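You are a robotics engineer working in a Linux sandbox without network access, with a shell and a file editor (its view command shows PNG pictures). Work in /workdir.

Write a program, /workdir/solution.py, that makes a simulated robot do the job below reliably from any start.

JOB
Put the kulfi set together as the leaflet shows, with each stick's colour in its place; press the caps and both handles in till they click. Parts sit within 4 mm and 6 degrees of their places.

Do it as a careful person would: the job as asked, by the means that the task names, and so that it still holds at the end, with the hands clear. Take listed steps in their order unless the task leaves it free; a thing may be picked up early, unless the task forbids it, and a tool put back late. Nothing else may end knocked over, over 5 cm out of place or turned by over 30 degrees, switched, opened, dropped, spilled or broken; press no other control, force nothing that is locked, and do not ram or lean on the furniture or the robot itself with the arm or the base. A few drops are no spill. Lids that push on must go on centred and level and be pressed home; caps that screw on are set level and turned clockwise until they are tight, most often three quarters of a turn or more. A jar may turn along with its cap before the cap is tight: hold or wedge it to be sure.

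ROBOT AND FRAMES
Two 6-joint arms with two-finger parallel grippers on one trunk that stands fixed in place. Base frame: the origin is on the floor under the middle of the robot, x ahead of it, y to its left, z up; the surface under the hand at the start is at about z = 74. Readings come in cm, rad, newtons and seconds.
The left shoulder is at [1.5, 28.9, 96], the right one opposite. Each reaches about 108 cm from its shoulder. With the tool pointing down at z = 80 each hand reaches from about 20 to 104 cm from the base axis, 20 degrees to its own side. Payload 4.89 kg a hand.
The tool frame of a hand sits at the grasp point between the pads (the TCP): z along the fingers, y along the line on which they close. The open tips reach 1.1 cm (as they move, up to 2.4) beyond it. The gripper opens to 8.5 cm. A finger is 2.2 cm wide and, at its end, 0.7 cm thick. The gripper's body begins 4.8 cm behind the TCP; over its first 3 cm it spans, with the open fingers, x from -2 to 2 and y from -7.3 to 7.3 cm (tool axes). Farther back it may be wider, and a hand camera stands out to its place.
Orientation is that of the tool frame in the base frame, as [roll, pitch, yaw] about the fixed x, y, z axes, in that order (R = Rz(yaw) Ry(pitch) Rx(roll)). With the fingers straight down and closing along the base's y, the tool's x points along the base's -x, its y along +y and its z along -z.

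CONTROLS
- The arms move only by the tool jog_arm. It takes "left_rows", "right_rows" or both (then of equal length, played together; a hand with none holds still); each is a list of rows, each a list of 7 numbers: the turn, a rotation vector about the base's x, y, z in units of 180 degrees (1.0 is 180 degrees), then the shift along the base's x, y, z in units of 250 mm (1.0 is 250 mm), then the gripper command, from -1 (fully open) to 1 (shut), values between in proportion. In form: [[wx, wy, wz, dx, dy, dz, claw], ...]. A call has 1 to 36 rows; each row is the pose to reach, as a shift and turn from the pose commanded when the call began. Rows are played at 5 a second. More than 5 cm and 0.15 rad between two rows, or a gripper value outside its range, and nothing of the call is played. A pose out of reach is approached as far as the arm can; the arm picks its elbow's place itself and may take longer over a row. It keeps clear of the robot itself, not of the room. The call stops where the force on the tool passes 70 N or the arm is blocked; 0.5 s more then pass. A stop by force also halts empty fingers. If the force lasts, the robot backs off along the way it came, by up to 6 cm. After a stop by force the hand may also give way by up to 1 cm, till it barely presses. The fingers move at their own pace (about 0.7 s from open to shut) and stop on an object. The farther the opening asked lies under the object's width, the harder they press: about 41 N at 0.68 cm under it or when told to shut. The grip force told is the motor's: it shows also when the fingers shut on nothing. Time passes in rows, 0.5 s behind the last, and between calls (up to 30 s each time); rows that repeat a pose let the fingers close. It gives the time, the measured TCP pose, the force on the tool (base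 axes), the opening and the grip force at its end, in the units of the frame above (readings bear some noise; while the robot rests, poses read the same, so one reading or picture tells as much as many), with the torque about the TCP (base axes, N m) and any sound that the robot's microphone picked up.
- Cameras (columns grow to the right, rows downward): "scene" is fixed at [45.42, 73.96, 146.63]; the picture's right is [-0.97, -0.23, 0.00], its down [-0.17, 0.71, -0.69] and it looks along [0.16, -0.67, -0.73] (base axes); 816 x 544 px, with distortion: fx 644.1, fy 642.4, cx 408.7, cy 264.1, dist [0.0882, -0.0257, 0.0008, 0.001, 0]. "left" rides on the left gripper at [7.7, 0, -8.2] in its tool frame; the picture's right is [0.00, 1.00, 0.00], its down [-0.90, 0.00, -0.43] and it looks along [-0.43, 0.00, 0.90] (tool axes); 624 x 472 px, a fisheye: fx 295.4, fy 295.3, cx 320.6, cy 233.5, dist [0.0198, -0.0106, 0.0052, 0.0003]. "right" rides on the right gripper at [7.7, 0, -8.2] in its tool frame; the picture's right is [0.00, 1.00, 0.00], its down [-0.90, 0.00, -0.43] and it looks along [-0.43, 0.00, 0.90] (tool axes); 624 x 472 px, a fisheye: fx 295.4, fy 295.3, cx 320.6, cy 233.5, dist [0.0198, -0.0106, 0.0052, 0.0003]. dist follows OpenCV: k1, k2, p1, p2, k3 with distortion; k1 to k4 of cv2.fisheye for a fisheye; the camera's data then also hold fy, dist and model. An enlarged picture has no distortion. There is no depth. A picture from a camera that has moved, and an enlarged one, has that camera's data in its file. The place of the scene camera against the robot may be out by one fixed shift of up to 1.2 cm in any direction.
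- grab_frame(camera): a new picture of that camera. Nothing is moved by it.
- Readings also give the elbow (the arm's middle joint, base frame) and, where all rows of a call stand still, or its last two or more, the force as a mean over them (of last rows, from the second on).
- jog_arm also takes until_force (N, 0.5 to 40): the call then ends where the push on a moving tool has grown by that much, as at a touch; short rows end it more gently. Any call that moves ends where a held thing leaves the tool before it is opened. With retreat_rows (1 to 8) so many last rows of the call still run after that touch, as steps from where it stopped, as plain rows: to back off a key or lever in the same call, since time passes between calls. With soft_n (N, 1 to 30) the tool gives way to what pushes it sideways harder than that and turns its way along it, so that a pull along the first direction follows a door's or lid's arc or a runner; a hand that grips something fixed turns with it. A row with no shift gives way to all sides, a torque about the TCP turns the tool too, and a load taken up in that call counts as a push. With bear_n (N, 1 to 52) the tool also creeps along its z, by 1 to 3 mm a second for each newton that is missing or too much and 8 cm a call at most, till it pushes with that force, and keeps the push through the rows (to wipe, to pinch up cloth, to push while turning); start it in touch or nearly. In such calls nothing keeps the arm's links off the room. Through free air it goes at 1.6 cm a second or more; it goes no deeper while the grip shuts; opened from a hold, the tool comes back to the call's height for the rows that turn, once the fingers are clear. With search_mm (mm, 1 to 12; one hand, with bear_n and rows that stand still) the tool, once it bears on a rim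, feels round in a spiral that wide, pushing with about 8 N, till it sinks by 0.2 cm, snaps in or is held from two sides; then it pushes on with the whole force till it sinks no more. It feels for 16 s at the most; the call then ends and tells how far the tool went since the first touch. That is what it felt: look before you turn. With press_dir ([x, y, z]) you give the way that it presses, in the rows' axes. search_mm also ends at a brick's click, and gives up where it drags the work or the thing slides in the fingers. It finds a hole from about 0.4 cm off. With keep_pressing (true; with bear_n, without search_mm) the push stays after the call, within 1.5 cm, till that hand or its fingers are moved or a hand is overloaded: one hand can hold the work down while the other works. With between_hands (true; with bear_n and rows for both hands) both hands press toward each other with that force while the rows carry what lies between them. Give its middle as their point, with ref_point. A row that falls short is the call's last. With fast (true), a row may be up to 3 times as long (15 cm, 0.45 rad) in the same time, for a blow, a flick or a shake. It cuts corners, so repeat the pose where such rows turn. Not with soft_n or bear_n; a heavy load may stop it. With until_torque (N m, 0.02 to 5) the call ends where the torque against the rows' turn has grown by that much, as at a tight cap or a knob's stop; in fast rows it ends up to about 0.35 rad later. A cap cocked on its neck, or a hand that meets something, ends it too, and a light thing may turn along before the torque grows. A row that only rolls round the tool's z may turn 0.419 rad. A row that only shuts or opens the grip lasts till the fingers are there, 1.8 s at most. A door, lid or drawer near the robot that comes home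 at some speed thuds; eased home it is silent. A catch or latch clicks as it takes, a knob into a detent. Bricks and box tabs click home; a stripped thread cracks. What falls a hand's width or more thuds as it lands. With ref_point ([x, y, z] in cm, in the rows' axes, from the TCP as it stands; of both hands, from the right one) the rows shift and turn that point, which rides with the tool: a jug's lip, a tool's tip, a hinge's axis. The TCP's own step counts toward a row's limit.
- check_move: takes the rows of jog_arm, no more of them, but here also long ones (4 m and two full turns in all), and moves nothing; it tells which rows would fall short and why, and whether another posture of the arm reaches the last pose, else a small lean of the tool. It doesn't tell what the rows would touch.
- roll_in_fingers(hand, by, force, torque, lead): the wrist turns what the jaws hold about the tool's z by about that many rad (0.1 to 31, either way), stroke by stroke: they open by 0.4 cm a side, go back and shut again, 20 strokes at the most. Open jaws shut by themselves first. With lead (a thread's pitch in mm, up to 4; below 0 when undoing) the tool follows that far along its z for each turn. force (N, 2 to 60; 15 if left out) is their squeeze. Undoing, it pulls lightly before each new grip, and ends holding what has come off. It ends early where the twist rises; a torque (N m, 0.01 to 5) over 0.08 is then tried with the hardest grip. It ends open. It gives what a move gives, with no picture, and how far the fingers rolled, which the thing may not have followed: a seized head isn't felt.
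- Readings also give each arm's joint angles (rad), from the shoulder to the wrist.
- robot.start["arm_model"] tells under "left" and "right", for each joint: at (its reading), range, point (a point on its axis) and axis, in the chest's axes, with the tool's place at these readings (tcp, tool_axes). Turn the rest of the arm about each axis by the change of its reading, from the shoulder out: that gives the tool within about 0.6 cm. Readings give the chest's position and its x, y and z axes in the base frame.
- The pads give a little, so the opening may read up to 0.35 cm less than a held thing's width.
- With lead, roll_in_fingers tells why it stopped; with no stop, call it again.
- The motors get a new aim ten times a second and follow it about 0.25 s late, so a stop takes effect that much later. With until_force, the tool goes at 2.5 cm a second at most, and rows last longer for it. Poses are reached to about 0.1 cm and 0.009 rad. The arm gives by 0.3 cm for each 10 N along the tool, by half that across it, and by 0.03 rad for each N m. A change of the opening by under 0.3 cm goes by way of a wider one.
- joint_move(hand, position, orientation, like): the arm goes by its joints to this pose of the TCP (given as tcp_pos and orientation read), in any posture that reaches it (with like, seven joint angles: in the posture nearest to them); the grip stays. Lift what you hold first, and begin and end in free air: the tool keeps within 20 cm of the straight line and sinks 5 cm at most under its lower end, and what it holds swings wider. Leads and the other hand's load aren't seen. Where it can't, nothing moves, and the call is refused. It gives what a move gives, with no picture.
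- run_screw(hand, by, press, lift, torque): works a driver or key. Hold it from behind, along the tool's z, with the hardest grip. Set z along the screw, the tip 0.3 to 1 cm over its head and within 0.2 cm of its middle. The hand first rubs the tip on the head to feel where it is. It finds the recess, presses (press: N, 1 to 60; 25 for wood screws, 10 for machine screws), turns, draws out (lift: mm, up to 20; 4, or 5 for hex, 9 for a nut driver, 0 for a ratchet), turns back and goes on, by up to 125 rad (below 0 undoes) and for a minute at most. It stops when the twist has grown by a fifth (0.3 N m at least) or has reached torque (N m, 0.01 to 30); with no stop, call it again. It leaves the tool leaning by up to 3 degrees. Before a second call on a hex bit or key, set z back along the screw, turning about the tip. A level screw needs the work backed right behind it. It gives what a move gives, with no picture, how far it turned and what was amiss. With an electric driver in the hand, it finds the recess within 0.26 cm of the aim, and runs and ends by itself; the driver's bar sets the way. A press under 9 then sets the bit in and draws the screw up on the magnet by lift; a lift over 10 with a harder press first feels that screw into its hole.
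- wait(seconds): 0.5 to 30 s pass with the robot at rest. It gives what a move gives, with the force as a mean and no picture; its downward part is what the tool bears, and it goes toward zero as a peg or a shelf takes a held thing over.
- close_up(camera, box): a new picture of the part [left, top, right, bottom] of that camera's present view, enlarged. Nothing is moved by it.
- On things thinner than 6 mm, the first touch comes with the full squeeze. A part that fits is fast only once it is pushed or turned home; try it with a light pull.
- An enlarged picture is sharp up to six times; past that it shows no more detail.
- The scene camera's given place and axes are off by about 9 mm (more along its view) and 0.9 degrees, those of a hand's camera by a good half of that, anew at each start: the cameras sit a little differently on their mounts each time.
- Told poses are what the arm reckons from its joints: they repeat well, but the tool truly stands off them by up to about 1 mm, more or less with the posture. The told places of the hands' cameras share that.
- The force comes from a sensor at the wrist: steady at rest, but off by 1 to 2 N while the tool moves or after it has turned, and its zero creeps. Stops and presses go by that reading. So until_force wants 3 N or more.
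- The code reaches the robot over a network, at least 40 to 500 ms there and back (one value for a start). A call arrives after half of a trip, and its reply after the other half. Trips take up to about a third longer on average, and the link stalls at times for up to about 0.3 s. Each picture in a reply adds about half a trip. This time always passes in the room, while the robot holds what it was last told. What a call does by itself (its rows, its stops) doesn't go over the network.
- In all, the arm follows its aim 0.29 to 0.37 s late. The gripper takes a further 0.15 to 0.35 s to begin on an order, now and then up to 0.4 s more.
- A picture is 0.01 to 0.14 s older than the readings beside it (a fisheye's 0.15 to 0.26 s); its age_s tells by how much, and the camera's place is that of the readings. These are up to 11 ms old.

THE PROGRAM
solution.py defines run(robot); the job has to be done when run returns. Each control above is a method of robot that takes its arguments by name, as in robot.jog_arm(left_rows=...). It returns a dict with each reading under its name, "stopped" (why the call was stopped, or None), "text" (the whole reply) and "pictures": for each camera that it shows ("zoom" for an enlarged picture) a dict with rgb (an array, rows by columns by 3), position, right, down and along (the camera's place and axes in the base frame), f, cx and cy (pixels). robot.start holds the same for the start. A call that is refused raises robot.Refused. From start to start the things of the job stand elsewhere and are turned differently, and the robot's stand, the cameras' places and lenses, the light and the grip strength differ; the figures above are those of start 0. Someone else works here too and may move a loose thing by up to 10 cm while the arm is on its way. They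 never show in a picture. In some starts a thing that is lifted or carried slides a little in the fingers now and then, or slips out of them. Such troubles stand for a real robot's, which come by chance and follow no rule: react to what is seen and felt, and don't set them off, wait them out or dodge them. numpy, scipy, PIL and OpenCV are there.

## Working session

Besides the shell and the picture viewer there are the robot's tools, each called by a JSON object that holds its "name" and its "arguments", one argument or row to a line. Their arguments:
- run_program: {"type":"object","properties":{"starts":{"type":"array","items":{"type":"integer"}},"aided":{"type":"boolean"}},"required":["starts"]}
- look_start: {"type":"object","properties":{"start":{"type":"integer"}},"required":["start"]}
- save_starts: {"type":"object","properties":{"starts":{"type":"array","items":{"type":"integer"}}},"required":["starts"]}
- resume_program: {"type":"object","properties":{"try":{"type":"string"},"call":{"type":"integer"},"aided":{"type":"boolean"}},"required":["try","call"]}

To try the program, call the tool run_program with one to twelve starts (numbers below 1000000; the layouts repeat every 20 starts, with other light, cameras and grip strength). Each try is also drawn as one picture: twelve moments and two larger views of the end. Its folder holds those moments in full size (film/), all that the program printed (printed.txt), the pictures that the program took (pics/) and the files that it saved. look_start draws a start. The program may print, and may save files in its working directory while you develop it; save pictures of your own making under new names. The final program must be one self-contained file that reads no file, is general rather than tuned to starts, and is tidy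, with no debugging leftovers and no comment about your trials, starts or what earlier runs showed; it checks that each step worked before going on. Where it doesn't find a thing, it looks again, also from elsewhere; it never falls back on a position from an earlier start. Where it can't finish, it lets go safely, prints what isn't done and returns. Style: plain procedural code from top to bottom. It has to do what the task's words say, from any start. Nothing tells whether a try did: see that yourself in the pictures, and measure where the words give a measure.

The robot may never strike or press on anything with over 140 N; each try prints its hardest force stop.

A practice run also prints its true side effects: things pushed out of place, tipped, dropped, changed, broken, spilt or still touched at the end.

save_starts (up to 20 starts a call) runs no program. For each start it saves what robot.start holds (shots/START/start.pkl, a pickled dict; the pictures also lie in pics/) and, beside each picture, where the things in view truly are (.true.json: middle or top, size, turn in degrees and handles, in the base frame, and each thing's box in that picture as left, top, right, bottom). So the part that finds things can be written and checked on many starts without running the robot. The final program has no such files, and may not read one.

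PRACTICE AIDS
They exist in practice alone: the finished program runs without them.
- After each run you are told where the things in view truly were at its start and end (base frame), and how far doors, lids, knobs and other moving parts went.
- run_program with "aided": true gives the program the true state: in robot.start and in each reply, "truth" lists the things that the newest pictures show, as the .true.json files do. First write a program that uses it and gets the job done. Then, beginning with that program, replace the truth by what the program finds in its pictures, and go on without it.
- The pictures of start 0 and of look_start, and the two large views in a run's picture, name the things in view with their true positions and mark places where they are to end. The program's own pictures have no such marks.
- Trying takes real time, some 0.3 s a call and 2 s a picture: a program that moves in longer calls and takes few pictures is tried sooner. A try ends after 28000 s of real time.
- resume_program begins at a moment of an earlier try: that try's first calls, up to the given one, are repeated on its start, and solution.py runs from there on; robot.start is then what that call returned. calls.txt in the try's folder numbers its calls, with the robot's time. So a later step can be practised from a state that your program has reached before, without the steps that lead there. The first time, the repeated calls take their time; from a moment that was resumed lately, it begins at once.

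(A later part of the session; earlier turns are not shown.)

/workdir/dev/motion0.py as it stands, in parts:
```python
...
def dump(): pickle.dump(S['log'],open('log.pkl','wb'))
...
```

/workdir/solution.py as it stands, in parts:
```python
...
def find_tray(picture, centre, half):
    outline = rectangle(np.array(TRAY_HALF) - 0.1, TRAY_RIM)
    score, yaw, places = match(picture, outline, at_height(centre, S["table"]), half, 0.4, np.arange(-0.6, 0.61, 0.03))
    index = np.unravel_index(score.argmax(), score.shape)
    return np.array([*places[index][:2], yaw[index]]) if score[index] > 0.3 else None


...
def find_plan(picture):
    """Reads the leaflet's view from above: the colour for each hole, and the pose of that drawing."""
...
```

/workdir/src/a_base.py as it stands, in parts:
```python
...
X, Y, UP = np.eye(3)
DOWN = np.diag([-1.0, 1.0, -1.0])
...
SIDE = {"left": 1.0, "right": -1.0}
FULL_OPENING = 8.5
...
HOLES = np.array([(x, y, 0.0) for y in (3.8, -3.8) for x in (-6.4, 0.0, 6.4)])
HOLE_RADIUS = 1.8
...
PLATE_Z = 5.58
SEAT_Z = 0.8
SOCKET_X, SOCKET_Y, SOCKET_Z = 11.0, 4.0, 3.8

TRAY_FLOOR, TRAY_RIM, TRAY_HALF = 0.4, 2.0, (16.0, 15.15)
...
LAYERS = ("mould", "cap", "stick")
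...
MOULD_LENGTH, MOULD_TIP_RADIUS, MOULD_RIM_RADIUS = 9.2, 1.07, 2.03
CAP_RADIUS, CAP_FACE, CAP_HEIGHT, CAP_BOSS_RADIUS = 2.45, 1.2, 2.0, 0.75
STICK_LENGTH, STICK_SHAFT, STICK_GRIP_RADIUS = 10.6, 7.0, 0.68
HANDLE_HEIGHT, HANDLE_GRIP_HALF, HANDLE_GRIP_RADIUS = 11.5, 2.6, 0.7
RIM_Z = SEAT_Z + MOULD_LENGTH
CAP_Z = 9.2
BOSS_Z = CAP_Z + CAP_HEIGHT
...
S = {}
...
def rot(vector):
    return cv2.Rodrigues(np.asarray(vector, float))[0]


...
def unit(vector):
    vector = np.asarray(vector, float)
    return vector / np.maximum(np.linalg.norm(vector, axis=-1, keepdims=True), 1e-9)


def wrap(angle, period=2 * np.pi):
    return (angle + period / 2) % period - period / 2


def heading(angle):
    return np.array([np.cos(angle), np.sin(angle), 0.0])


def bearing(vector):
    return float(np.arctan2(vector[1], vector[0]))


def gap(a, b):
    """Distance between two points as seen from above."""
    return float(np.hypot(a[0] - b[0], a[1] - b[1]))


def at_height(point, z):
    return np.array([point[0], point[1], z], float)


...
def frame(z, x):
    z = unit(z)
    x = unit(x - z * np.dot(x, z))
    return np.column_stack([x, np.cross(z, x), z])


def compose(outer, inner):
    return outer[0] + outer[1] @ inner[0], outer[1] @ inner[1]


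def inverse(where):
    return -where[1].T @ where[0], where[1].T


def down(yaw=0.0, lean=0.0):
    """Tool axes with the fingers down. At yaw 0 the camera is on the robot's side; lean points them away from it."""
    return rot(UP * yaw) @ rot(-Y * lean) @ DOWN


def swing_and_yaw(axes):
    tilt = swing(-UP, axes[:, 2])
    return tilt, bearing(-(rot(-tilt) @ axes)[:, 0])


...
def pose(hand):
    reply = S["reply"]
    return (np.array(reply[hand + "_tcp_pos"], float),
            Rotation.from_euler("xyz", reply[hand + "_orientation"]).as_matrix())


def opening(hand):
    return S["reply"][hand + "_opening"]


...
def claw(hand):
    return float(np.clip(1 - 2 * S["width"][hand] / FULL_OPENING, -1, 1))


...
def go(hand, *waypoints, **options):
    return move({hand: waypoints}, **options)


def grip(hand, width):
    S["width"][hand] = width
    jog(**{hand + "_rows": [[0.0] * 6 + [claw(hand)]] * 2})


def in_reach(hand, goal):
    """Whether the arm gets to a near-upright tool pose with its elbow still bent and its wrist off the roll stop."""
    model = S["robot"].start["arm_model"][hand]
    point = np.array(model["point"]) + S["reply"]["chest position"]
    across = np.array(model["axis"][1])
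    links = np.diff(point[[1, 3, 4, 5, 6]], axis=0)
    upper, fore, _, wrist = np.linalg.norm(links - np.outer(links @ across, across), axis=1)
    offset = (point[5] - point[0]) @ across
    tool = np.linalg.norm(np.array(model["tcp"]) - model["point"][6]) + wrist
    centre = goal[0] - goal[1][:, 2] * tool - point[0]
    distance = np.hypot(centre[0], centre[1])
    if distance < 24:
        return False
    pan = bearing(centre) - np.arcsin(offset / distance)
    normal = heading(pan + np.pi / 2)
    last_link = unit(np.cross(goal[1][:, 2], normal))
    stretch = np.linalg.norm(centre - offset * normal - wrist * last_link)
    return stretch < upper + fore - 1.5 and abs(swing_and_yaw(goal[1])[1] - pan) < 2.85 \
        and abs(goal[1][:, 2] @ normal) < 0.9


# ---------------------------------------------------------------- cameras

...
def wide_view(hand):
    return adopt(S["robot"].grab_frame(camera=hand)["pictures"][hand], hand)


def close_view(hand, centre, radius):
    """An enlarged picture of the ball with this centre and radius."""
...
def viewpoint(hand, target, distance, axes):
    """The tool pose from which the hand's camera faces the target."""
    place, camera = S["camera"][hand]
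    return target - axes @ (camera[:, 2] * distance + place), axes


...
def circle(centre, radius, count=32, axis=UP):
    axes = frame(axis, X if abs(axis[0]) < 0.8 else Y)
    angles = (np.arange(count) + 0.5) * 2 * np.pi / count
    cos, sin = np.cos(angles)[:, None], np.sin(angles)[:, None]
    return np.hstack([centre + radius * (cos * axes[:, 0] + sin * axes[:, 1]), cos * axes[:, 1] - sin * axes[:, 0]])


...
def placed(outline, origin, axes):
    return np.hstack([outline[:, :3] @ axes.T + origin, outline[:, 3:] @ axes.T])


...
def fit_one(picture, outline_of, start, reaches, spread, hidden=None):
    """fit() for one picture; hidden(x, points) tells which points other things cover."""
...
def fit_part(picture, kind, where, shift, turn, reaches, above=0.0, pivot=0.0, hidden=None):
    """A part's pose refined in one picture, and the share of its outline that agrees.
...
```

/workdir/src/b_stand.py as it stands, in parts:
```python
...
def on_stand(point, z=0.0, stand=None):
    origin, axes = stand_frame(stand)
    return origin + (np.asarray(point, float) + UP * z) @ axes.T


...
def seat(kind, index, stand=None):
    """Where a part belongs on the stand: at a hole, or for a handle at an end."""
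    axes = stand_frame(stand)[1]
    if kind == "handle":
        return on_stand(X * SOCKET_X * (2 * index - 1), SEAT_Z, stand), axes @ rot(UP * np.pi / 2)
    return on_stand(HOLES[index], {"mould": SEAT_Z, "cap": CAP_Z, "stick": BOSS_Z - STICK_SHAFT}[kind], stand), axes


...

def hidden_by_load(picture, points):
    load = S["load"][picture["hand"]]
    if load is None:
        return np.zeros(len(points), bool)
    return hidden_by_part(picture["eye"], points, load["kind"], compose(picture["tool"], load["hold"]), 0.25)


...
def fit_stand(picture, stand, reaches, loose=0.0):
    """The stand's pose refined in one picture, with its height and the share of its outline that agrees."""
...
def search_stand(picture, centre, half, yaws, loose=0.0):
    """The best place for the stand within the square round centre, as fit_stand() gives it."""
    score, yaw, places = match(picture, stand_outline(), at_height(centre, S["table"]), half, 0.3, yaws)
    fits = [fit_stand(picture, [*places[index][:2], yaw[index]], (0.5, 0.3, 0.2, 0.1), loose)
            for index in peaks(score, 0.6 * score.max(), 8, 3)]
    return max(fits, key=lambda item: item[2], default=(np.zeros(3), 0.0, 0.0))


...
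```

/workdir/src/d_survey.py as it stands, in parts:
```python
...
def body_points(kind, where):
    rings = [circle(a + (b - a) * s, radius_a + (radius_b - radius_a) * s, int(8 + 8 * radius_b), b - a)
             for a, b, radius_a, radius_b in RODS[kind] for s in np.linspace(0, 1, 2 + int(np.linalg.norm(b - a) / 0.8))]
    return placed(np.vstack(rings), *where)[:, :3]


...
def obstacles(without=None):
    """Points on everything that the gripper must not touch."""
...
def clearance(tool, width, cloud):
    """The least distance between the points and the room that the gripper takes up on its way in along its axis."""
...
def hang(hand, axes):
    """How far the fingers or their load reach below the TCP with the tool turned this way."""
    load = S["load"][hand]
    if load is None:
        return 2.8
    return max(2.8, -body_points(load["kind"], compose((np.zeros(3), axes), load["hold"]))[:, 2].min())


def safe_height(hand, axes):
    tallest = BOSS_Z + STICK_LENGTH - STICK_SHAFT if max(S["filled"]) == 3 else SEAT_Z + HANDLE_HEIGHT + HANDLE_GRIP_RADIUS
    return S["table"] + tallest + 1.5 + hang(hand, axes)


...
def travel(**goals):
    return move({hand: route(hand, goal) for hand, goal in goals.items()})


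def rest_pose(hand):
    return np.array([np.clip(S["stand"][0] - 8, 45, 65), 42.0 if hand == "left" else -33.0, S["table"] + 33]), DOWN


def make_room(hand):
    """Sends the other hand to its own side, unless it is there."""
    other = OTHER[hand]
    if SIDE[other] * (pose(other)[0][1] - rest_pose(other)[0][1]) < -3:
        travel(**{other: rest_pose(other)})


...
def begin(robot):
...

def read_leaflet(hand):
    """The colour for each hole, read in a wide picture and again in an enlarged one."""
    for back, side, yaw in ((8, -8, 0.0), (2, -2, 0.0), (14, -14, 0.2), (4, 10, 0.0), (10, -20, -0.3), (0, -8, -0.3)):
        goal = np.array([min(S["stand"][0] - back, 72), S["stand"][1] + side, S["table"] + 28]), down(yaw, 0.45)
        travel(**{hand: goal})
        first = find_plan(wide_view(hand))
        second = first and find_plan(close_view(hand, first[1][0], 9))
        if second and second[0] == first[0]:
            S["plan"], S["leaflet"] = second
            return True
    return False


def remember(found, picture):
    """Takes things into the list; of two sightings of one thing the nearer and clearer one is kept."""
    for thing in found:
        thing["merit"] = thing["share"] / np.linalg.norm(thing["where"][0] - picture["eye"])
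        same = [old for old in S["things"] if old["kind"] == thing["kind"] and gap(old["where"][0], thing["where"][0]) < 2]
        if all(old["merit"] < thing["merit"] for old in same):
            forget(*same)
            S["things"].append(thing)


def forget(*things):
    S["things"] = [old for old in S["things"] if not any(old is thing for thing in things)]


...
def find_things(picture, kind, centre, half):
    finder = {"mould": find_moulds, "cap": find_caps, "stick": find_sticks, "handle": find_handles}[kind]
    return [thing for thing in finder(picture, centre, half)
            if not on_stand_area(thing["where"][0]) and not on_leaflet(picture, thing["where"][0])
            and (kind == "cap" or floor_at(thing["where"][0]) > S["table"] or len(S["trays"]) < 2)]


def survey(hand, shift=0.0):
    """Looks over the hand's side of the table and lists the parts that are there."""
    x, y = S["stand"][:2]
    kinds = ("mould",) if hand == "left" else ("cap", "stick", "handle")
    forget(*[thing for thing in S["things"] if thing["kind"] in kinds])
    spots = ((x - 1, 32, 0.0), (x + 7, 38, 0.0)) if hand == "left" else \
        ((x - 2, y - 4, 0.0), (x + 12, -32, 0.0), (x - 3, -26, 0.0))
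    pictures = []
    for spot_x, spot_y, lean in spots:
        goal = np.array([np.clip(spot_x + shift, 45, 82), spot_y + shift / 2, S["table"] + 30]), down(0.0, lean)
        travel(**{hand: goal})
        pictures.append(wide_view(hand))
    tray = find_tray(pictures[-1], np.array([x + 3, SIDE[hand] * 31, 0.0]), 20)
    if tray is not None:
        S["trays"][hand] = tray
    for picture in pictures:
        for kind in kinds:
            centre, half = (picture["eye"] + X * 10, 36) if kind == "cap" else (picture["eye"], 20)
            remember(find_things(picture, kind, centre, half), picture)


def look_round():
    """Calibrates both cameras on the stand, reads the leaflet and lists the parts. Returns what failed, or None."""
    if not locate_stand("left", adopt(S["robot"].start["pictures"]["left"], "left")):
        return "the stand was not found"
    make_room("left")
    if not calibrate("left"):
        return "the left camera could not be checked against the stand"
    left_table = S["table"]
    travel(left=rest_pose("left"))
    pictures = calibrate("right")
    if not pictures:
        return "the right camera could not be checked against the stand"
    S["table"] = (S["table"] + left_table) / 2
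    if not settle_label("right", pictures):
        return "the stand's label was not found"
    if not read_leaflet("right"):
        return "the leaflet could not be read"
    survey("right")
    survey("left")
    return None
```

View /workdir/v/a.jpg

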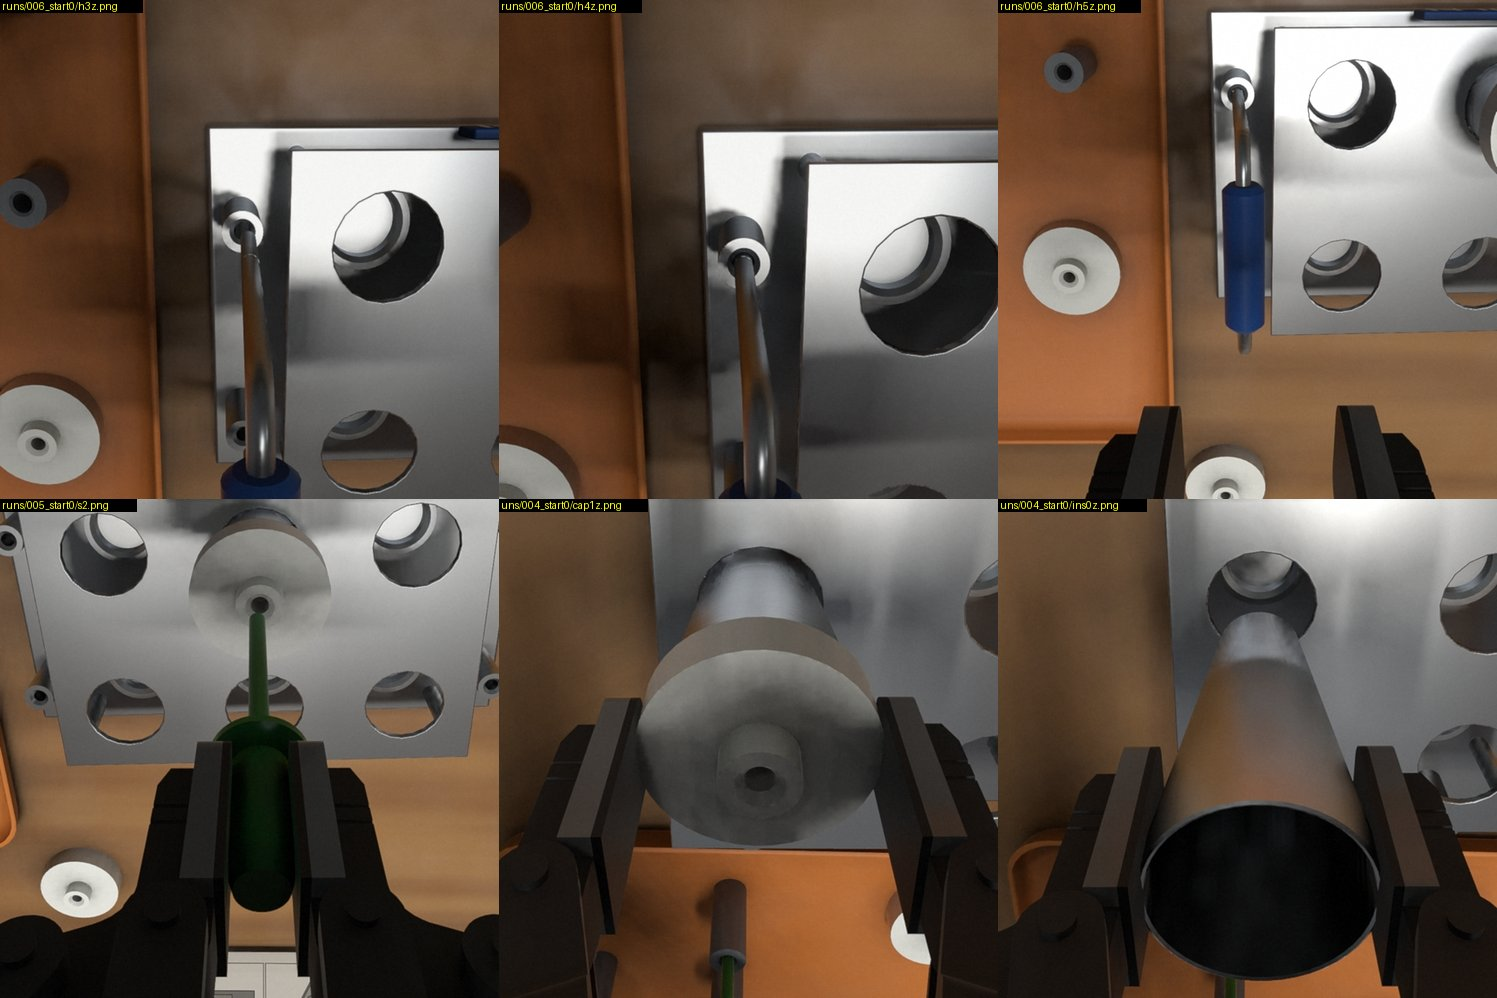

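```bash
cd /workdir && python - <<'EOF'
import re
p='src/a_base.py'; s=open(p).read()
old=s[s.index('def in_reach(hand, goal):'):s.index('# ---------------------------------------------------------------- cameras')]
new='''def shoulder(hand):
    return np.array(S["robot"].start["arm_model"][hand]["point"][0]) + S["reply"]["chest position"]


def posture(hand, goal):
    """For a near-upright tool pose: whether the arm gets there with its elbow still bent and its wrist off the
    roll stop, and the place of the wrist's first joint."""
    model = S["robot"].start["arm_model"][hand]
    point, across = np.array(model["point"]), np.array(model["axis"][1])
    links = np.diff(point[[1, 3, 4, 5, 6]], axis=0)
    upper, fore, _, wrist = np.linalg.norm(links - np.outer(links @ across, across), axis=1)
    offset = (point[5] - point[0]) @ across
    centre = goal[0] - goal[1][:, 2] * (np.linalg.norm(model["tcp"] - point[6]) + wrist) - shoulder(hand)
    distance = max(np.hypot(centre[0], centre[1]), 20)
    pan = bearing(centre) - np.arcsin(offset / distance)
    normal = heading(pan + np.pi / 2)
    joint = centre - offset * normal - wrist * unit(np.cross(goal[1][:, 2], normal))
    reached = distance > 24 and np.linalg.norm(joint) < upper + fore - 1.5 \\
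        and abs(swing_and_yaw(goal[1])[1] - pan) < 2.85 and abs(goal[1][:, 2] @ normal) < 0.9
    return reached, joint + shoulder(hand)


def in_reach(hand, goal):
    return posture(hand, goal)[0]


def shifted(where, shift):
    return where[0] + shift, where[1]


def backed(tool, distance):
    return shifted(tool, -distance * tool[1][:, 2])


'''
s=s.replace(old,new)
s=s.replace("SOCKET_X, SOCKET_Y, SOCKET_Z = 11.0, 4.0, 3.8","SOCKET_X, SOCKET_Y, SOCKET_Z, SOCKET_RADIUS = 11.0, 4.0, 3.8, 0.6")
open(p,'w').write(s)

p='src/d_survey.py'; s=open(p).read()
old=s[s.index('def read_leaflet(hand):'):s.index('def remember(')]
new='''def read_leaflet(hand):
    """Reads the colour for each hole, in two enlarged pictures that must agree."""
    for ahead, side in ((26, -10), (26, 4), (26, -22), (36, -10), (18, -10), (26, 20), (36, 8), (36, -26)):
        target = np.array([S["stand"][0] + ahead, S["stand"][1] + side, S["table"] + 6])
        place = np.array([min(target[0] - 27, S["stand"][0], 76), target[1], S["table"] + 28])
        travel(**{hand: (place, down(0.0, np.arctan2(target[0] - place[0], 26) - 0.35))})
        first = find_plan(close_view(hand, target, 16))
        second = first and find_plan(close_view(hand, first[1][0], 9))
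        if second and second[0] == first[0]:
            S["plan"], S["leaflet"] = second
            return True
    return False


'''
s=s.replace(old,new)
old=s[s.index('def survey(hand'):s.index('def look_round(')]
new='''def survey(hand, round_number=0):
    """Looks over the hand's side of the table and lists the parts that are there."""
    kinds = ("mould",) if hand == "left" else ("cap", "stick", "handle")
    forget(*[thing for thing in S["things"] if thing["kind"] in kinds])
    offset = 5 * heading(2.4 * round_number) * (round_number > 0)

    def view_from(x, y):
        travel(**{hand: (np.array([np.clip(x, 45, 82), max(y, -40), S["table"] + 30]) + offset, DOWN)})
        return wide_view(hand)

    pictures = [view_from(S["stand"][0] + 3, SIDE[hand] * 31)]
    tray = find_tray(pictures[0], pictures[0]["eye"] + X * 7, 22)
    if tray is not None:
        S["trays"][hand] = tray
    x, y = S["trays"].get(hand, pictures[0]["tool"][0])[:2]
    spots = ((x - 5, y - 4), (x + 5, y + 4)) if hand == "left" else \\
        ((x - 5, y + 5), (x - 5, y - 7), (x + 12, y), (S["stand"][0] - 2, S["stand"][1] - 4))
    pictures += [view_from(*spot) for spot in spots]
    for picture in pictures:
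        for kind in kinds:
            centre, half = (picture["eye"] + X * 10, 36) if kind == "cap" else (picture["eye"] + X * 3, 20)
            remember(find_things(picture, kind, centre, half), picture)


def still_needed(kind):
    if kind == "handle":
        return 2 - len(S["handles"])
    return sum(filled <= LAYERS.index(kind) for filled in S["filled"])


def take_stock(hand, kinds):
    """Surveys until every part that is still needed has been seen, three times at the most."""
    for round_number in range(3):
        survey(hand, round_number)
        if all(sum(thing["kind"] == kind for thing in S["things"]) >= still_needed(kind) for kind in kinds):
            break


'''
s=s.replace(old,new)
s=s.replace('''    survey("right")
    survey("left")
''','''    take_stock("right", ("cap", "stick", "handle"))
    take_stock("left", ("mould",))
''')
s=s.replace('''            forget(*same)
            S["things"].append(thing)
''','''            forget(*same)
            S["things"].append(thing)
            for x in {"stick": [0.0], "handle": [-SOCKET_Y, SOCKET_Y]}.get(thing["kind"], []):
                place = thing["where"][0] + thing["where"][1][:, 0] * x
                S["holders"] = [old for old in S["holders"] if gap(old, place) > 1.5] + [place]
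''')
s=s.replace('''    load = S["load"][hand]
    if load is None:
        return 2.8
    return max(2.8, -body_points(load["kind"], compose((np.zeros(3), axes), load["hold"]))[:, 2].min())''',
'''    load, bare = S["load"][hand], max(2.8, 11 * (1 - axes[2, 2] ** 2))
    if load is None:
        return bare
    return max(bare, -body_points(load["kind"], compose((np.zeros(3), axes), load["hold"]))[:, 2].min())''')
s=s.replace('"""How far the fingers or their load reach below the TCP','"""How far the fingers, the wrist or the load reach below the TCP')
open(p,'w').write(s)
EOF
cat > src/e_pick.py <<'EOF'


# ---------------------------------------------------------------- taking hold
# A load is a dict of its kind, its pose in the tool's frame (hold) and the opening at which it is held.

# Where the pads meet a part (height in its frame), how far beyond the TCP, the opening before and the part's width.
GRIPS = {"mould": (2.2, 1.0, 5.0, 2.95), "cap": (0.6, 1.85, 6.5, 4.82), "stick": (9.1, 1.0, 3.0, 1.33),
         "handle": (HANDLE_HEIGHT, 1.0, 3.5, 1.37)}


def nearby(cloud, point):
    return cloud[np.hypot(*(cloud - point)[:, :2].T) < 26]


def pose_cost(hand, tool, width, cloud):
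    """How awkward a tool pose is: near other things, far rolled, leaning, or with the wrist beyond the work area."""
    reached, joint = posture(hand, tool)
    if not reached:
        return np.inf
    tilt, yaw = swing_and_yaw(tool[1])
    room = clearance(tool, width, cloud)
    beyond = S["trays"].get("right", (0, -30))[1] - TRAY_HALF[1] - 11 - joint[1]
    return 3 * max(0, 1.2 - room) + 20 * max(0, 0.25 - room) + 0.4 * abs(yaw - bearing(tool[0] - shoulder(hand))) \
        + 4 * np.linalg.norm(tilt) + 0.6 * max(0, beyond)


def hover_over(hand, tool):
    """The pose on the tool's own axis from which the camera looks at what it is about to grip."""
    return backed(tool, max(8.0, (safe_height(hand, tool[1]) - tool[0][2]) / -tool[1][2, 2]))


def grasp_pose(thing, axes):
    height, depth = GRIPS[thing["kind"]][:2]
    raised = 1.1 * abs(axes[2, 0]) if thing["kind"] == "cap" else 0.0
    return thing["where"][0] + thing["where"][1][:, 2] * height - axes[:, 2] * depth + UP * raised, axes


def choose_grasp(hand, thing):
    """The cost of the handiest grasp of the thing and the tool's axes for it."""
    place = thing["where"][0]
    cloud = nearby(obstacles(without=thing), place)
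    yaws = bearing(thing["where"][1][:, 0]) + np.pi * np.arange(-2, 3) if thing["kind"] == "handle" \
        else bearing(place - shoulder(hand)) + 0.17 * np.arange(-15, 16)
    choices = []
    for lean in (0.0, 0.15, -0.15, 0.3, -0.3, 0.45):
        for yaw in yaws[np.abs(yaws) < 3.0]:
            tool = grasp_pose(thing, down(yaw, lean))
            if in_reach(hand, hover_over(hand, tool)):
                choices.append((pose_cost(hand, tool, GRIPS[thing["kind"]][2], cloud), tool[1]))
        if choices and min(cost for cost, _ in choices) < 0.6:
            break
    return min(choices, key=lambda choice: choice[0], default=(np.inf, None))


def squared(kind, hold):
    """The hold with the part's x axis, which its symmetry leaves free, nearest to the tool's -x."""
    x = -X if kind != "handle" else -hold[1][:, 0] * np.sign(hold[1][0, 0])
    return hold[0], frame(hold[1][:, 2], x)


def take(hand, kind, where, width):
    """Shuts the fingers on a part of this width; returns whether it is held."""
    grip(hand, max(0.0, width - 1.1))
    if abs(opening(hand) - width) > 0.45:
        return False
    place, axes = compose(inverse(pose(hand)), where)
    S["load"][hand] = {"kind": kind, "hold": squared(kind, (place * [1, 0, 1], axes)), "width": opening(hand)}
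    return True


def holding(hand):
    """Whether the hand still has its load; one that has gone is struck off."""
    load = S["load"][hand]
    if load is not None and opening(hand) < load["width"] - 0.7:
        S["load"][hand] = None
    return S["load"][hand] is not None


def let_go(hand, spare=1.0):
    grip(hand, min(FULL_OPENING, opening(hand) + spare))
    S["load"][hand] = None


def look_again(hand, thing):
    """The thing as it is seen from close by, where it was or near there; None if it has gone."""
    kind, place = thing["kind"], thing["where"][0]
    middle = place + thing["where"][1][:, 2] * GRIPS[kind][0]
    forget(thing)
    for half in (2.5, 12.0):
        picture = close_view(hand, middle, 6.0) if half < 5 else wide_view(hand)
        found = [new for new in find_things(picture, kind, place, half) if new.get("colour") == thing.get("colour")
                 and all(gap(old["where"][0], new["where"][0]) > 2 for old in S["things"] if old["kind"] == kind)]
        if found:
            new = min(found, key=lambda new: gap(new["where"][0], place))
            remember([new], picture)
            return new
    return None


def pick_up(hand, thing):
    """One attempt to take a part from where it stands and lift it; returns whether it is held."""
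    kind = thing["kind"]
    for _ in range(4):
        axes = choose_grasp(hand, thing)[1]
        if axes is None:
            break
        S["width"][hand] = GRIPS[kind][2]
        travel(**{hand: hover_over(hand, grasp_pose(thing, axes))})
        expected, thing = thing, look_again(hand, thing)
        if thing is None:
            return False
        if gap(thing["where"][0], expected["where"][0]) > 1.0:
            continue
        if kind == "handle":
            axes = rot(UP * wrap(bearing(thing["where"][1][:, 0]) - bearing(axes[:, 0]), np.pi)) @ axes
        tool = grasp_pose(thing, axes)
        go(hand, hover_over(hand, tool), backed(tool, 6.0), step=2.5)
        blocked = go(hand, tool, step=0.5, until_force=6) and np.linalg.norm(pose(hand)[0] - tool[0]) > 0.3
        if not blocked and take(hand, kind, thing["where"], GRIPS[kind][3]):
            forget(thing)
            go(hand, shifted(tool, UP * 4.5), step=1.5)
            return holding(hand)
        grip(hand, GRIPS[kind][2])
        go(hand, hover_over(hand, tool), step=2.5)
    forget(thing)
    return False


def fetch(hand, kind, colour=None):
    """Gets a part of this kind into the hand, looking the table over again if none is known."""
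    for round_number in range(1, 5):
        while True:
            things = [thing for thing in S["things"] if thing["kind"] == kind and thing.get("colour") == colour]
            if not things:
                break
            if pick_up(hand, min(things, key=lambda thing: choose_grasp(hand, thing)[0])):
                return True
        make_room(hand)
        S["width"][hand] = FULL_OPENING
        survey(hand, round_number)
    return False


def view_load(hand):
    """An enlarged picture of the load and of what lies just beyond it."""
    load = S["load"][hand]
    where = compose(pose(hand), load["hold"])
    height, radius = {"mould": (6.0, 6.0), "cap": (-0.5, 5.0), "stick": (5.5, 5.5), "handle": (7.0, 8.0)}[load["kind"]]
    return close_view(hand, where[0] + where[1][:, 2] * height, radius)


def measure_hold(hand, picture):
    """Refines the load's pose in the fingers; returns the share of its outline that agrees."""
    load = S["load"][hand]
    kind = load["kind"]
    shift, turn = {"mould": ((0.2, 0.05, 0.2), (0.03, 0.05, 0)), "cap": ((0.2, 0.05, 0.1), (0.02, 0.04, 0)),
                   "stick": ((0.1, 0.03, 0.05), (0.01, 0.03, 0)), "handle": ((0.15, 0.03, 0.05), (0.06, 0.005, 0))}[kind]
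    pivot = MOULD_LENGTH - 1.0 if kind == "mould" else GRIPS[kind][0]
    where, share = fit_part(picture, kind, compose(picture["tool"], load["hold"]), shift, turn, (0.4, 0.25, 0.15, 0.1),
                            pivot=pivot)
    if share > 0.3:
        load["hold"] = squared(kind, compose(inverse(picture["tool"]), where))
    return share


def hand_over():
    """Passes a mould from the left hand, which has its narrow end, to the right, which takes it by the rim."""
    way = heading(-0.96)
    middle = np.array([np.clip(S["stand"][0], 50, 62), 0.0, S["table"] + 28])
    giver, axes = (middle - 4 * way, frame(way, np.cross(way, UP))), frame(-way, UP)
    S["width"]["right"] = 6.0
    travel(left=giver, right=(middle + 15 * way, axes))
    for _ in range(3):
        if not holding("left"):
            break
        where = compose(pose("left"), S["load"]["left"]["hold"])
        where = where[0], frame(where[1][:, 2], UP)
        picture = close_view("right", where[0] + where[1][:, 2] * 7.0, 6.0)
        where, share = fit_part(picture, "mould", where, (0.15, 0.15, 0.15), (0.05, 0.05, 0), (0.6, 0.4, 0.2, 0.1),
                                pivot=GRIPS["mould"][0], hidden=lambda points: (points - middle) @ way < -1.2)
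        tool = where[0] + where[1][:, 2] * (MOULD_LENGTH - 0.5), frame(-where[1][:, 2], UP)
        go("right", backed(tool, 4.0), step=2.5)
        blocked = go("right", tool, step=0.5, until_force=5) and np.linalg.norm(pose("right")[0] - tool[0]) > 0.4
        if not blocked and take("right", "mould", where, 2 * MOULD_RIM_RADIUS):
            break
        grip("right", 6.0)
        go("right", (middle + 15 * way, axes))
    if holding("right") or not holding("left"):
        let_go("left", 2.5)
        go("left", backed(giver, 11.0))
    return holding("right")
EOF
cat > src/f_place.py <<'EOF'


# ---------------------------------------------------------------- putting parts in their places

# How far above its seat a part first meets the set, and by how much it may end above the seat.
ENTRY = {"mould": PLATE_Z - SEAT_Z, "cap": RIM_Z - CAP_Z, "stick": STICK_SHAFT, "handle": SOCKET_Z - SEAT_Z}
SLACK = {"mould": 0.3, "cap": 0.15, "stick": 0.35, "handle": 0.15}


def tool_for(hand, place, yaw):
    """The tool pose that has the load upright at this place."""
    return compose((place, rot(UP * yaw)), inverse(S["load"][hand]["hold"]))


def choose_yaw(hand, index):
    """The turn about its own axis with which the load is best put in."""
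    load = S["load"][hand]
    place, axes = seat(load["kind"], index)
    cloud = nearby(obstacles(), place)
    yaws = bearing(axes[:, 0]) + np.pi * np.arange(-2, 3) if load["kind"] == "handle" \
        else bearing(place - shoulder(hand)) + 0.1 * np.arange(-24, 25)

    def cost(yaw):
        tool = tool_for(hand, place, yaw)
        if abs(yaw) > 3.0 or not in_reach(hand, shifted(tool, UP * (ENTRY[load["kind"]] + 7))):
            return np.inf
        return pose_cost(hand, tool, load["width"] + 0.9, cloud)

    return min(yaws, key=cost)


def track_stand(hand, picture):
    """Checks in a picture that the stand is where it was, and follows it if it isn't; returns whether it was."""
    stand, _, share = fit_stand(picture, S["stand"], (0.4, 0.25, 0.15, 0.1))
    if share > 0.45:
        S["stand"] = stand
        return True
    centre = on_stand(np.zeros(3), PLATE_Z)
    for lean in (0.0, 0.3):
        travel(**{hand: viewpoint(hand, centre + X * 6, 42, down(0.0, lean))})
        stand, _, share = search_stand(wide_view(hand), centre, 14, S["stand"][2] + np.arange(-0.8, 0.81, 0.04))
        if share > 0.45:
            S["stand"] = stand
            break
    return False


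def fit_ring(picture, centre, rings, reaches, hidden, loose=0.0):
    """The middle of level rings (height above centre, radius) in a picture, and the share of them that agrees."""
    outline = np.vstack([circle(UP * z, radius, int(20 + 14 * radius)) for z, radius in rings])
    x, share = fit_one(picture, lambda x: placed(outline, centre + x, np.eye(3)), np.zeros(3), reaches,
                       [0.3, 0.3, loose], lambda x, points: hidden(points))
    return centre + x, share


def find_seat(picture, kind, index, place):
    """The seat's place, measured on the very hole, rim, bore or socket that takes the part, and how well it shows."""
    def hidden(points):
        return hidden_by_load(picture, points, 0.08)

    if kind == "handle":
        sockets = [on_stand([SOCKET_X * (2 * index - 1), y, SOCKET_Z]) for y in (-SOCKET_Y, SOCKET_Y)]
        socket = min(sockets, key=lambda point: gap(point, picture["eye"]))
        centre = socket + place - seat(kind, index)[0]
        rings = [(0.0, SOCKET_RADIUS)]
    else:
        centre = at_height(place, S["table"] + {"mould": PLATE_Z, "cap": RIM_Z, "stick": BOSS_Z}[kind])
        rings = {"mould": [(0.0, HOLE_RADIUS)], "cap": [(0.0, MOULD_RIM_RADIUS)],
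                 "stick": [(0.0, CAP_BOSS_RADIUS), (-0.2, 0.28), (CAP_FACE - CAP_HEIGHT, CAP_RADIUS)]}[kind]
    found, share = fit_ring(picture, centre, rings, (0.35, 0.2, 0.1, 0.08), hidden)
    return place + (found - centre) * (share > 0.35), share


def load_height(hand, place):
    return compose(pose(hand), S["load"][hand]["hold"])[0][2] - place[2]


def insert(hand, place, yaw, feel):
    """Lowers the load into its seat; returns how far above the seat it ends and whether it clicked."""
    kind, clicks = S["load"][hand]["kind"], S["clicks"]

    def lower(height, step, force):
        return go(hand, tool_for(hand, place + UP * height, yaw), step=step, until_force=force)

    go(hand, tool_for(hand, place + UP * (ENTRY[kind] + 0.6), yaw), step=1.5)
    stopped = lower(max(0.0, ENTRY[kind] - 0.8), 0.15, 5)
    if stopped and feel and holding(hand) and load_height(hand, place) > ENTRY[kind] - 0.5:
        jog(**{hand + "_rows": [[0.0] * 6 + [claw(hand)]] * 3}, bear_n=8, search_mm=4, press_dir=[0, 0, -1])
        place = at_height(compose(pose(hand), S["load"][hand]["hold"])[0], place[2])
        stopped = load_height(hand, place) > ENTRY[kind] - 0.3
    if not stopped and ENTRY[kind] > 2:
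        stopped = lower(0.8, 0.45, 7)
    if not stopped:
        lower(-0.5, 0.15, 5)
    for force in (8, 12):
        if kind in ("cap", "handle") and S["clicks"] == clicks and holding(hand) and load_height(hand, place) < 0.55:
            lower(-0.7, 0.1, force)
    return load_height(hand, place), S["clicks"] > clicks


def put_in(hand, index):
    """Puts the load into its place on the stand and lets it go there; returns whether that worked."""
    kind = S["load"][hand]["kind"]
    for attempt in range(6):
        yaw = choose_yaw(hand, index)
        place = seat(kind, index)[0]
        aside = heading(yaw) * 2.5 + UP * 5.0 if kind == "cap" else UP * 3.0
        travel(**{hand: tool_for(hand, place + UP * ENTRY[kind] + aside, yaw)})
        if not holding(hand):
            return False
        if not track_stand(hand, close_view(hand, place + UP * ENTRY[kind], 13.0)):
            continue
        if kind == "handle":
            yaw += wrap(bearing(seat(kind, index)[1][:, 0]) - yaw, np.pi)
        place = seat(kind, index)[0]
        for height in (None, 1.2)[:1 if kind in ("mould", "cap") else 2]:
            if height:
                go(hand, tool_for(hand, place + UP * (ENTRY[kind] + height), yaw), step=1.5)
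            picture = view_load(hand)
            measure_hold(hand, picture)
            place, _ = find_seat(picture, kind, index, place)
        if not holding(hand):
            return False
        height, clicked = insert(hand, place, yaw, attempt > 1)
        if not holding(hand):
            return False
        if clicked or (height < SLACK[kind] and kind in ("mould", "stick")):
            let_go(hand, 0.9)
            go(hand, backed(pose(hand), 8.0), step=2.5)
            return True
        go(hand, shifted(pose(hand), UP * (ENTRY[kind] + 1.5 - height)), step=1.0)
    return False


def check_seated(hand, kind, index):
    """Whether a picture shows the part upright in its place."""
    where = seat(kind, index)
    top = {"mould": MOULD_LENGTH, "cap": CAP_FACE, "stick": 8.0, "handle": HANDLE_HEIGHT}[kind]
    above = S["table"] + {"mould": PLATE_Z + 0.3, "cap": CAP_Z - 0.3, "stick": BOSS_Z, "handle": SOCKET_Z + 0.3}[kind]
    picture = close_view(hand, where[0] + UP * top, 6.0)
    seen, share = fit_part(picture, kind, where, (0.3, 0.3, 0.2), (0.02, 0.02, 0), (0.4, 0.25, 0.15, 0.1), above, top)
    return share, seen[0] + seen[1][:, 2] * top - where[0] - UP * top, seen[1][:, 2]


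def fit_next(kind, index):
    """Brings one part to its place on the stand; returns whether it is there."""
    colour = S["plan"][index] if kind == "stick" else None
    for _ in range(5):
        if kind == "mould":
            if not fetch("left", kind):
                return False
            if not hand_over():
                continue
            travel(left=rest_pose("left"))
        elif not fetch("right", kind, colour):
            return False
        if put_in("right", index):
            check_seated("right", kind, index)
            return True
        if holding("right"):
            return False
    return False


def assemble():
    """Does the leaflet's steps in their order. Returns what is not done, or None."""
    for kind in LAYERS:
        for index in range(len(HOLES)):
            if not fit_next(kind, index):
                return f"the {kind} of hole {index + 1} and all later steps"
            S["filled"][index] += 1
    for end in (0, 1):
        if not fit_next("handle", end):
            return f"{2 - end} of the handles"
        S["handles"].append(end)
    return None
EOF
cat > src/z_run.py <<'EOF'


def run(robot):
    begin(robot)
    failure = look_round() or assemble()
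    travel(left=rest_pose("left"), right=rest_pose("right"))
    print("Not done: " + failure if failure else "The kulfi set is put together.")
EOF
python - <<'EOF'
p='/workdir/src/b_stand.py'; s=open(p).read()
s=s.replace('def hidden_by_load(picture, points):','def hidden_by_load(picture, points, margin=0.25):').replace('load["hold"]), 0.25)','load["hold"]), margin)')
open(p,'w').write(s)
EOF
cat > dev/hooks.py <<'EOF'


import pickle as _pk, copy as _cp, time as _tm, traceback as _tb, inspect as _in
np.set_printoptions(precision=2, suppress=True, linewidth=170)
_LOG = []; _OUT = []; _CALLS = [0]
def _t(): return '[%.0f #%d]' % (S['reply']['time_s'], _CALLS[0])
def log(*a):
    _OUT.append(_t() + ' ' + ' '.join(map(str, a))); open('trace.txt', 'a').write(_OUT[-1] + '\n')
def _state(): return {k: _cp.deepcopy(v) for k, v in S.items() if k not in ('robot', 'reply', 'lens')}
_adopt = adopt
def adopt(picture, hand):
    p = _adopt(picture, hand)
    who = [f.function for f in _in.stack()[1:5]]
    _LOG.append(dict(pic={k: v for k, v in p.items() if k not in ('rgb', 'tone')}, S=_state(), who=who, time=S['reply']['time_s'], call=_CALLS[0],
                     reply={k: v for k, v in S['reply'].items() if k not in ('pictures', 'text', 'arm_model')}, sig=int(p['rgb'][::7, ::7].sum())))
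    p['n'] = len(_LOG) - 1
    return p
_jog = jog
def jog(**a):
    r = _jog(**a)
    extra = [l for l in r['text'].split('\n') if not l.startswith(('left_', 'right_', 'chest', 'time_s', 'left joints', 'right joints', 'truth'))]
    extra = [e for e in extra if 'as much as was asked' not in e]
    h = 'right' if 'right_rows' in a else 'left'
    if extra or r['stopped']: log('JOG', h, r[h + '_tcp_pos'], 'F', r[h + '_ft_force'], 'o', r[h + '_opening'], [e[:220] for e in extra])
    return r
def _short(v):
    if isinstance(v, dict):
        if 'rgb' in v: return '<pic %s>' % v.get('n')
        return '{' + ' '.join(_short(x) for k, x in v.items() if k != 'merit') + '}'
    if isinstance(v, np.ndarray) and v.shape == (3, 3): return 'z%s' % np.round(v[:, 2], 3).tolist()
    if isinstance(v, np.ndarray): return str(np.round(v, 3 if abs(v).max() < 2 else 2).tolist()) if v.size < 11 else 'arr'
    if isinstance(v, (list, tuple)): return '(' + ' '.join(map(_short, v)) + ')'
    if isinstance(v, (float, np.floating)): return '%.2f' % v
    return str(v)
def _trace(name):
    f = globals()[name]
    def g(*a, **k):
        r = f(*a, **k)
        more = _short(S['load'][a[0]]) if name in ('measure_hold', 'take') else _short(S['stand']) if name == 'track_stand' else \
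            [(t['kind'][0] + t.get('colour', ' ')[0], *t['where'][0][:2].round(1).tolist()) for t in S['things']] if name == 'survey' else ''
        log(name, _short(a), '->', _short(r), more); return r
    globals()[name] = g
for _n in open_trace.split():
    if _n in globals(): _trace(_n)
class _Count:
    def __init__(self, robot): self._r = robot; self.start = robot.start; self.Refused = robot.Refused
    def __getattr__(self, name):
        f = getattr(self._r, name)
        def g(**k):
            _CALLS[0] += 1
            return f(**k)
        return g
_run = run
def run(robot):
    t0 = _tm.time(); c0 = _tm.process_time()
    try: _run(_Count(robot))
    except Exception: print('CRASH', _tb.format_exc()[-900:])
    _pk.dump(dict(log=_LOG, S=_state(), arm=robot.start.get('arm_model')), open('log.pkl', 'wb'))
    print('END sim %.0f real %.0f cpu %.0f pics %d' % (S['reply']['time_s'], _tm.time() - t0, _tm.process_time() - c0, len(_LOG)), S.get('filled'), S.get('handles'))
EOF
cat > build.sh <<'EOF'
#!/bin/bash
# build.sh [final | extra dev file]
cd /workdir
if [ "$1" = final ]; then cat src/[a-z]_*.py > solution.py; else
{ cat src/[a-z]_*.py; [ -n "$1" ] && cat "$1"; echo "open_trace='$(cat dev/trace_names.txt | tr '\n' ' ')'"; cat dev/hooks.py; } > solution.py; fi
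python -m pyflakes solution.py 2>/dev/null | grep -v "redefinition" | head; python -c "import ast;ast.parse(open('/workdir/solution.py').read())"
EOF
chmod +x build.sh; echo "fit_mount find_plan find_tray survey look_again take pick_up measure_hold hand_over track_stand find_seat insert put_in check_seated fit_next choose_yaw" > dev/trace_names.txt; ./build.sh; python -m pyflakes --version; nproc
```

```text
2
python3.13: No module named pyflakes
```

{"name": "run_program", "arguments": {
  "starts": [0,1,4]
}}

```text
start 0: the program ran to its end; ended at 408 s after 194 calls; force stops 0; side effects: none; picture: runs/008_start0/film.png
truly, at the start (base frame, cm): kulfi stand middle [59.1, 2.9, 76.8], turned -88.0 degrees; kulfi mould middle [51.2, 42.9, 79.0], turned -87.0 degrees; kulfi stick middle [54.6, -21.1, 79.7], turned -90.0 degrees; kulfi mould middle [51.8, 33.9, 79.0], turned -87.0 degrees; kulfi stick middle [48.1, -15.4, 79.7], turned -90.0 degrees; kulfi mould middle [52.3, 24.9, 79.0], turned -87.0 degrees; kulfi stick middle [48.2, -26.5, 79.7], turned -90.0 degrees; kulfi mould middle [61.2, 43.5, 79.0], turned -87.0 degrees; kulfi stick middle [54.7, -15.4, 79.7], turned -90.0 degrees; kulfi mould middle [61.8, 34.5, 79.0], turned -87.0 degrees; kulfi stick middle [48.2, -21.0, 79.7], turned -90.0 degrees; kulfi mould middle [62.3, 25.5, 79.0], turned -87.0 degrees; kulfi stick middle [54.6, -26.6, 79.7], turned -90.0 degrees; mould cap middle [82.1, -35.1, 75.0], turned -26.0 degrees; mould cap middle [63.1, -27.0, 75.4], turned -90.0 degrees; mould cap middle [62.7, -38.6, 75.4], turned 14.0 degrees
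truly, at the end (base frame, cm): kulfi stand middle [59.1, 2.9, 76.8], turned -88.0 degrees; kulfi mould middle [55.3, 2.9, 79.4], turned -134.0 degrees; kulfi stick middle [54.6, -21.1, 79.7], turned -90.0 degrees; kulfi mould middle [51.8, 33.9, 79.0], turned -87.0 degrees; kulfi stick middle [48.1, -15.4, 79.7], turned -90.0 degrees; kulfi mould middle [62.8, 9.5, 79.4], turned -161.0 degrees; kulfi stick middle [48.2, -26.5, 79.7], turned -90.0 degrees; kulfi mould middle [55.1, 9.3, 79.4], turned -135.0 degrees; kulfi stick middle [54.7, -15.4, 79.7], turned -90.0 degrees; kulfi mould middle [62.9, 3.1, 79.4], turned -144.0 degrees; kulfi stick middle [48.2, -21.0, 79.7], turned -90.0 degrees; kulfi mould middle [63.1, -3.3, 79.4], turned -145.0 degrees; kulfi stick middle [54.6, -26.6, 79.7], turned -90.0 degrees; mould cap middle [82.1, -35.1, 75.0], turned -26.0 degrees; mould cap middle [63.1, -27.0, 75.4], turned -90.0 degrees; mould cap middle [62.7, -38.6, 75.4], turned 14.0 degrees
Not done: the mould of hole 6 and all later steps
END sim 407 real 563 cpu 14 pics 64 [1, 1, 1, 1, 1, 0] []

start 1: the program ran to its end; ended at 490 s after 249 calls; force stops 0; side effects: none; picture: runs/008_start1/film.png
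truly, at the start (base frame, cm): kulfi stand middle [79.7, 3.3, 76.8], turned 101.0 degrees; kulfi mould middle [62.4, 44.8, 79.0], turned -95.0 degrees; kulfi stick middle [64.6, -21.1, 79.7], turned -90.0 degrees; kulfi mould middle [61.7, 35.9, 79.0], turned -95.0 degrees; kulfi stick middle [58.1, -15.4, 79.7], turned -90.0 degrees; kulfi mould middle [61.0, 26.9, 79.0], turned -95.0 degrees; kulfi stick middle [58.2, -26.5, 79.7], turned -90.0 degrees; kulfi mould middle [72.4, 44.0, 79.0], turned -95.0 degrees; kulfi stick middle [64.7, -15.4, 79.7], turned -90.0 degrees; kulfi mould middle [71.7, 35.0, 79.0], turned -95.0 degrees; kulfi stick middle [58.2, -21.0, 79.7], turned -90.0 degrees; kulfi mould middle [70.9, 26.1, 79.0], turned -95.0 degrees; kulfi stick middle [64.6, -26.6, 79.7], turned -90.0 degrees; mould cap middle [60.7, 8.7, 75.0], turned -97.0 degrees; mould cap middle [71.4, -32.8, 75.4], turned -40.0 degrees; mould cap middle [92.5, -33.8, 75.0], turned -145.0 degrees
truly, at the end (base frame, cm): kulfi stand middle [79.7, 3.3, 76.8], turned 101.0 degrees; kulfi mould middle [74.8, 9.0, 79.4], turned -118.0 degrees; kulfi stick middle [64.6, -21.1, 79.7], turned -90.0 degrees; kulfi mould middle [83.5, 4.1, 79.4], turned -125.0 degrees; kulfi stick middle [58.1, -15.4, 79.7], turned -90.0 degrees; kulfi mould middle [61.0, 26.9, 79.0], turned -95.0 degrees; kulfi stick middle [58.2, -26.5, 79.7], turned -90.0 degrees; kulfi mould middle [76.0, 2.7, 79.4], turned -111.0 degrees; kulfi stick middle [64.7, -15.4, 79.7], turned -90.0 degrees; kulfi mould middle [77.3, -3.7, 79.4], turned -153.0 degrees; kulfi stick middle [58.2, -21.0, 79.7], turned -90.0 degrees; kulfi mould middle [84.7, -2.3, 79.4], turned -164.0 degrees; kulfi stick middle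 [64.6, -26.6, 79.7], turned -90.0 degrees; mould cap middle [60.7, 8.7, 75.0], turned -97.0 degrees; mould cap middle [71.4, -32.8, 75.4], turned -40.0 degrees; mould cap middle [92.5, -33.8, 75.0], turned -145.0 degrees
Not done: the mould of hole 6 and all later steps
END sim 490 real 673 cpu 18 pics 81 [1, 1, 1, 1, 1, 0] []

start 4: the program ran to its end; ended at 444 s after 264 calls; force stops 0; side effects: none; picture: runs/008_start4/film.png
truly, at the start (base frame, cm): kulfi stand middle [49.1, -1.0, 76.8], turned -150.0 degrees; kulfi mould middle [47.0, 37.9, 79.0], turned -86.0 degrees; kulfi stick middle [49.6, -25.9, 79.7], turned -90.0 degrees; kulfi mould middle [47.7, 28.9, 79.0], turned -86.0 degrees; kulfi stick middle [43.1, -20.6, 79.7], turned -90.0 degrees; kulfi mould middle [48.3, 20.0, 79.0], turned -86.0 degrees; kulfi stick middle [43.0, -31.5, 79.7], turned -90.0 degrees; kulfi mould middle [57.0, 38.6, 79.0], turned -86.0 degrees; kulfi stick middle [49.6, -20.6, 79.7], turned -90.0 degrees; kulfi mould middle [57.6, 29.7, 79.0], turned -86.0 degrees; kulfi stick middle [43.0, -26.0, 79.7], turned -90.0 degrees; kulfi mould middle [58.3, 20.7, 79.0], turned -86.0 degrees; kulfi stick middle [49.6, -31.4, 79.7], turned -90.0 degrees; mould cap middle [67.3, -22.6, 75.4], turned -49.0 degrees; mould cap middle [68.5, -5.7, 75.0], turned -134.0 degrees; mould cap middle [51.9, -54.5, 75.0], turned 124.0 degrees
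truly, at the end (base frame, cm): kulfi stand middle [49.1, -1.0, 76.8], turned -150.0 degrees; kulfi mould middle [47.0, 37.9, 79.0], turned -86.0 degrees; kulfi stick middle [49.6, -25.9, 79.7], turned -90.0 degrees; kulfi mould middle [47.1, 2.3, 79.4], turned -154.0 degrees; kulfi stick middle [43.1, -20.6, 79.7], turned -90.0 degrees; kulfi mould middle [56.6, -1.0, 79.4], turned -176.0 degrees; kulfi stick middle [43.0, -31.5, 79.7], turned -90.0 degrees; kulfi mould middle [52.6, 5.6, 79.4], turned -144.0 degrees; kulfi stick middle [49.6, -20.6, 79.7], turned -90.0 degrees; kulfi mould middle [51.1, -4.2, 79.4], turned -156.0 degrees; kulfi stick middle [43.0, -26.0, 79.7], turned -90.0 degrees; kulfi mould middle [45.6, -7.4, 79.4], turned -164.0 degrees; kulfi stick middle [49.6, -31.4, 79.7], turned -90.0 degrees; mould cap middle [67.3, -22.6, 75.4], turned -49.0 degrees; mould cap middle [68.5, -5.7, 75.0], turned -134.0 degrees; mould cap middle [51.9, -54.5, 75.0], turned 124.0 degrees
Not done: the mould of hole 6 and all later steps
END sim 444 real 661 cpu 18 pics 101 [1, 1, 1, 1, 1, 0] []
```

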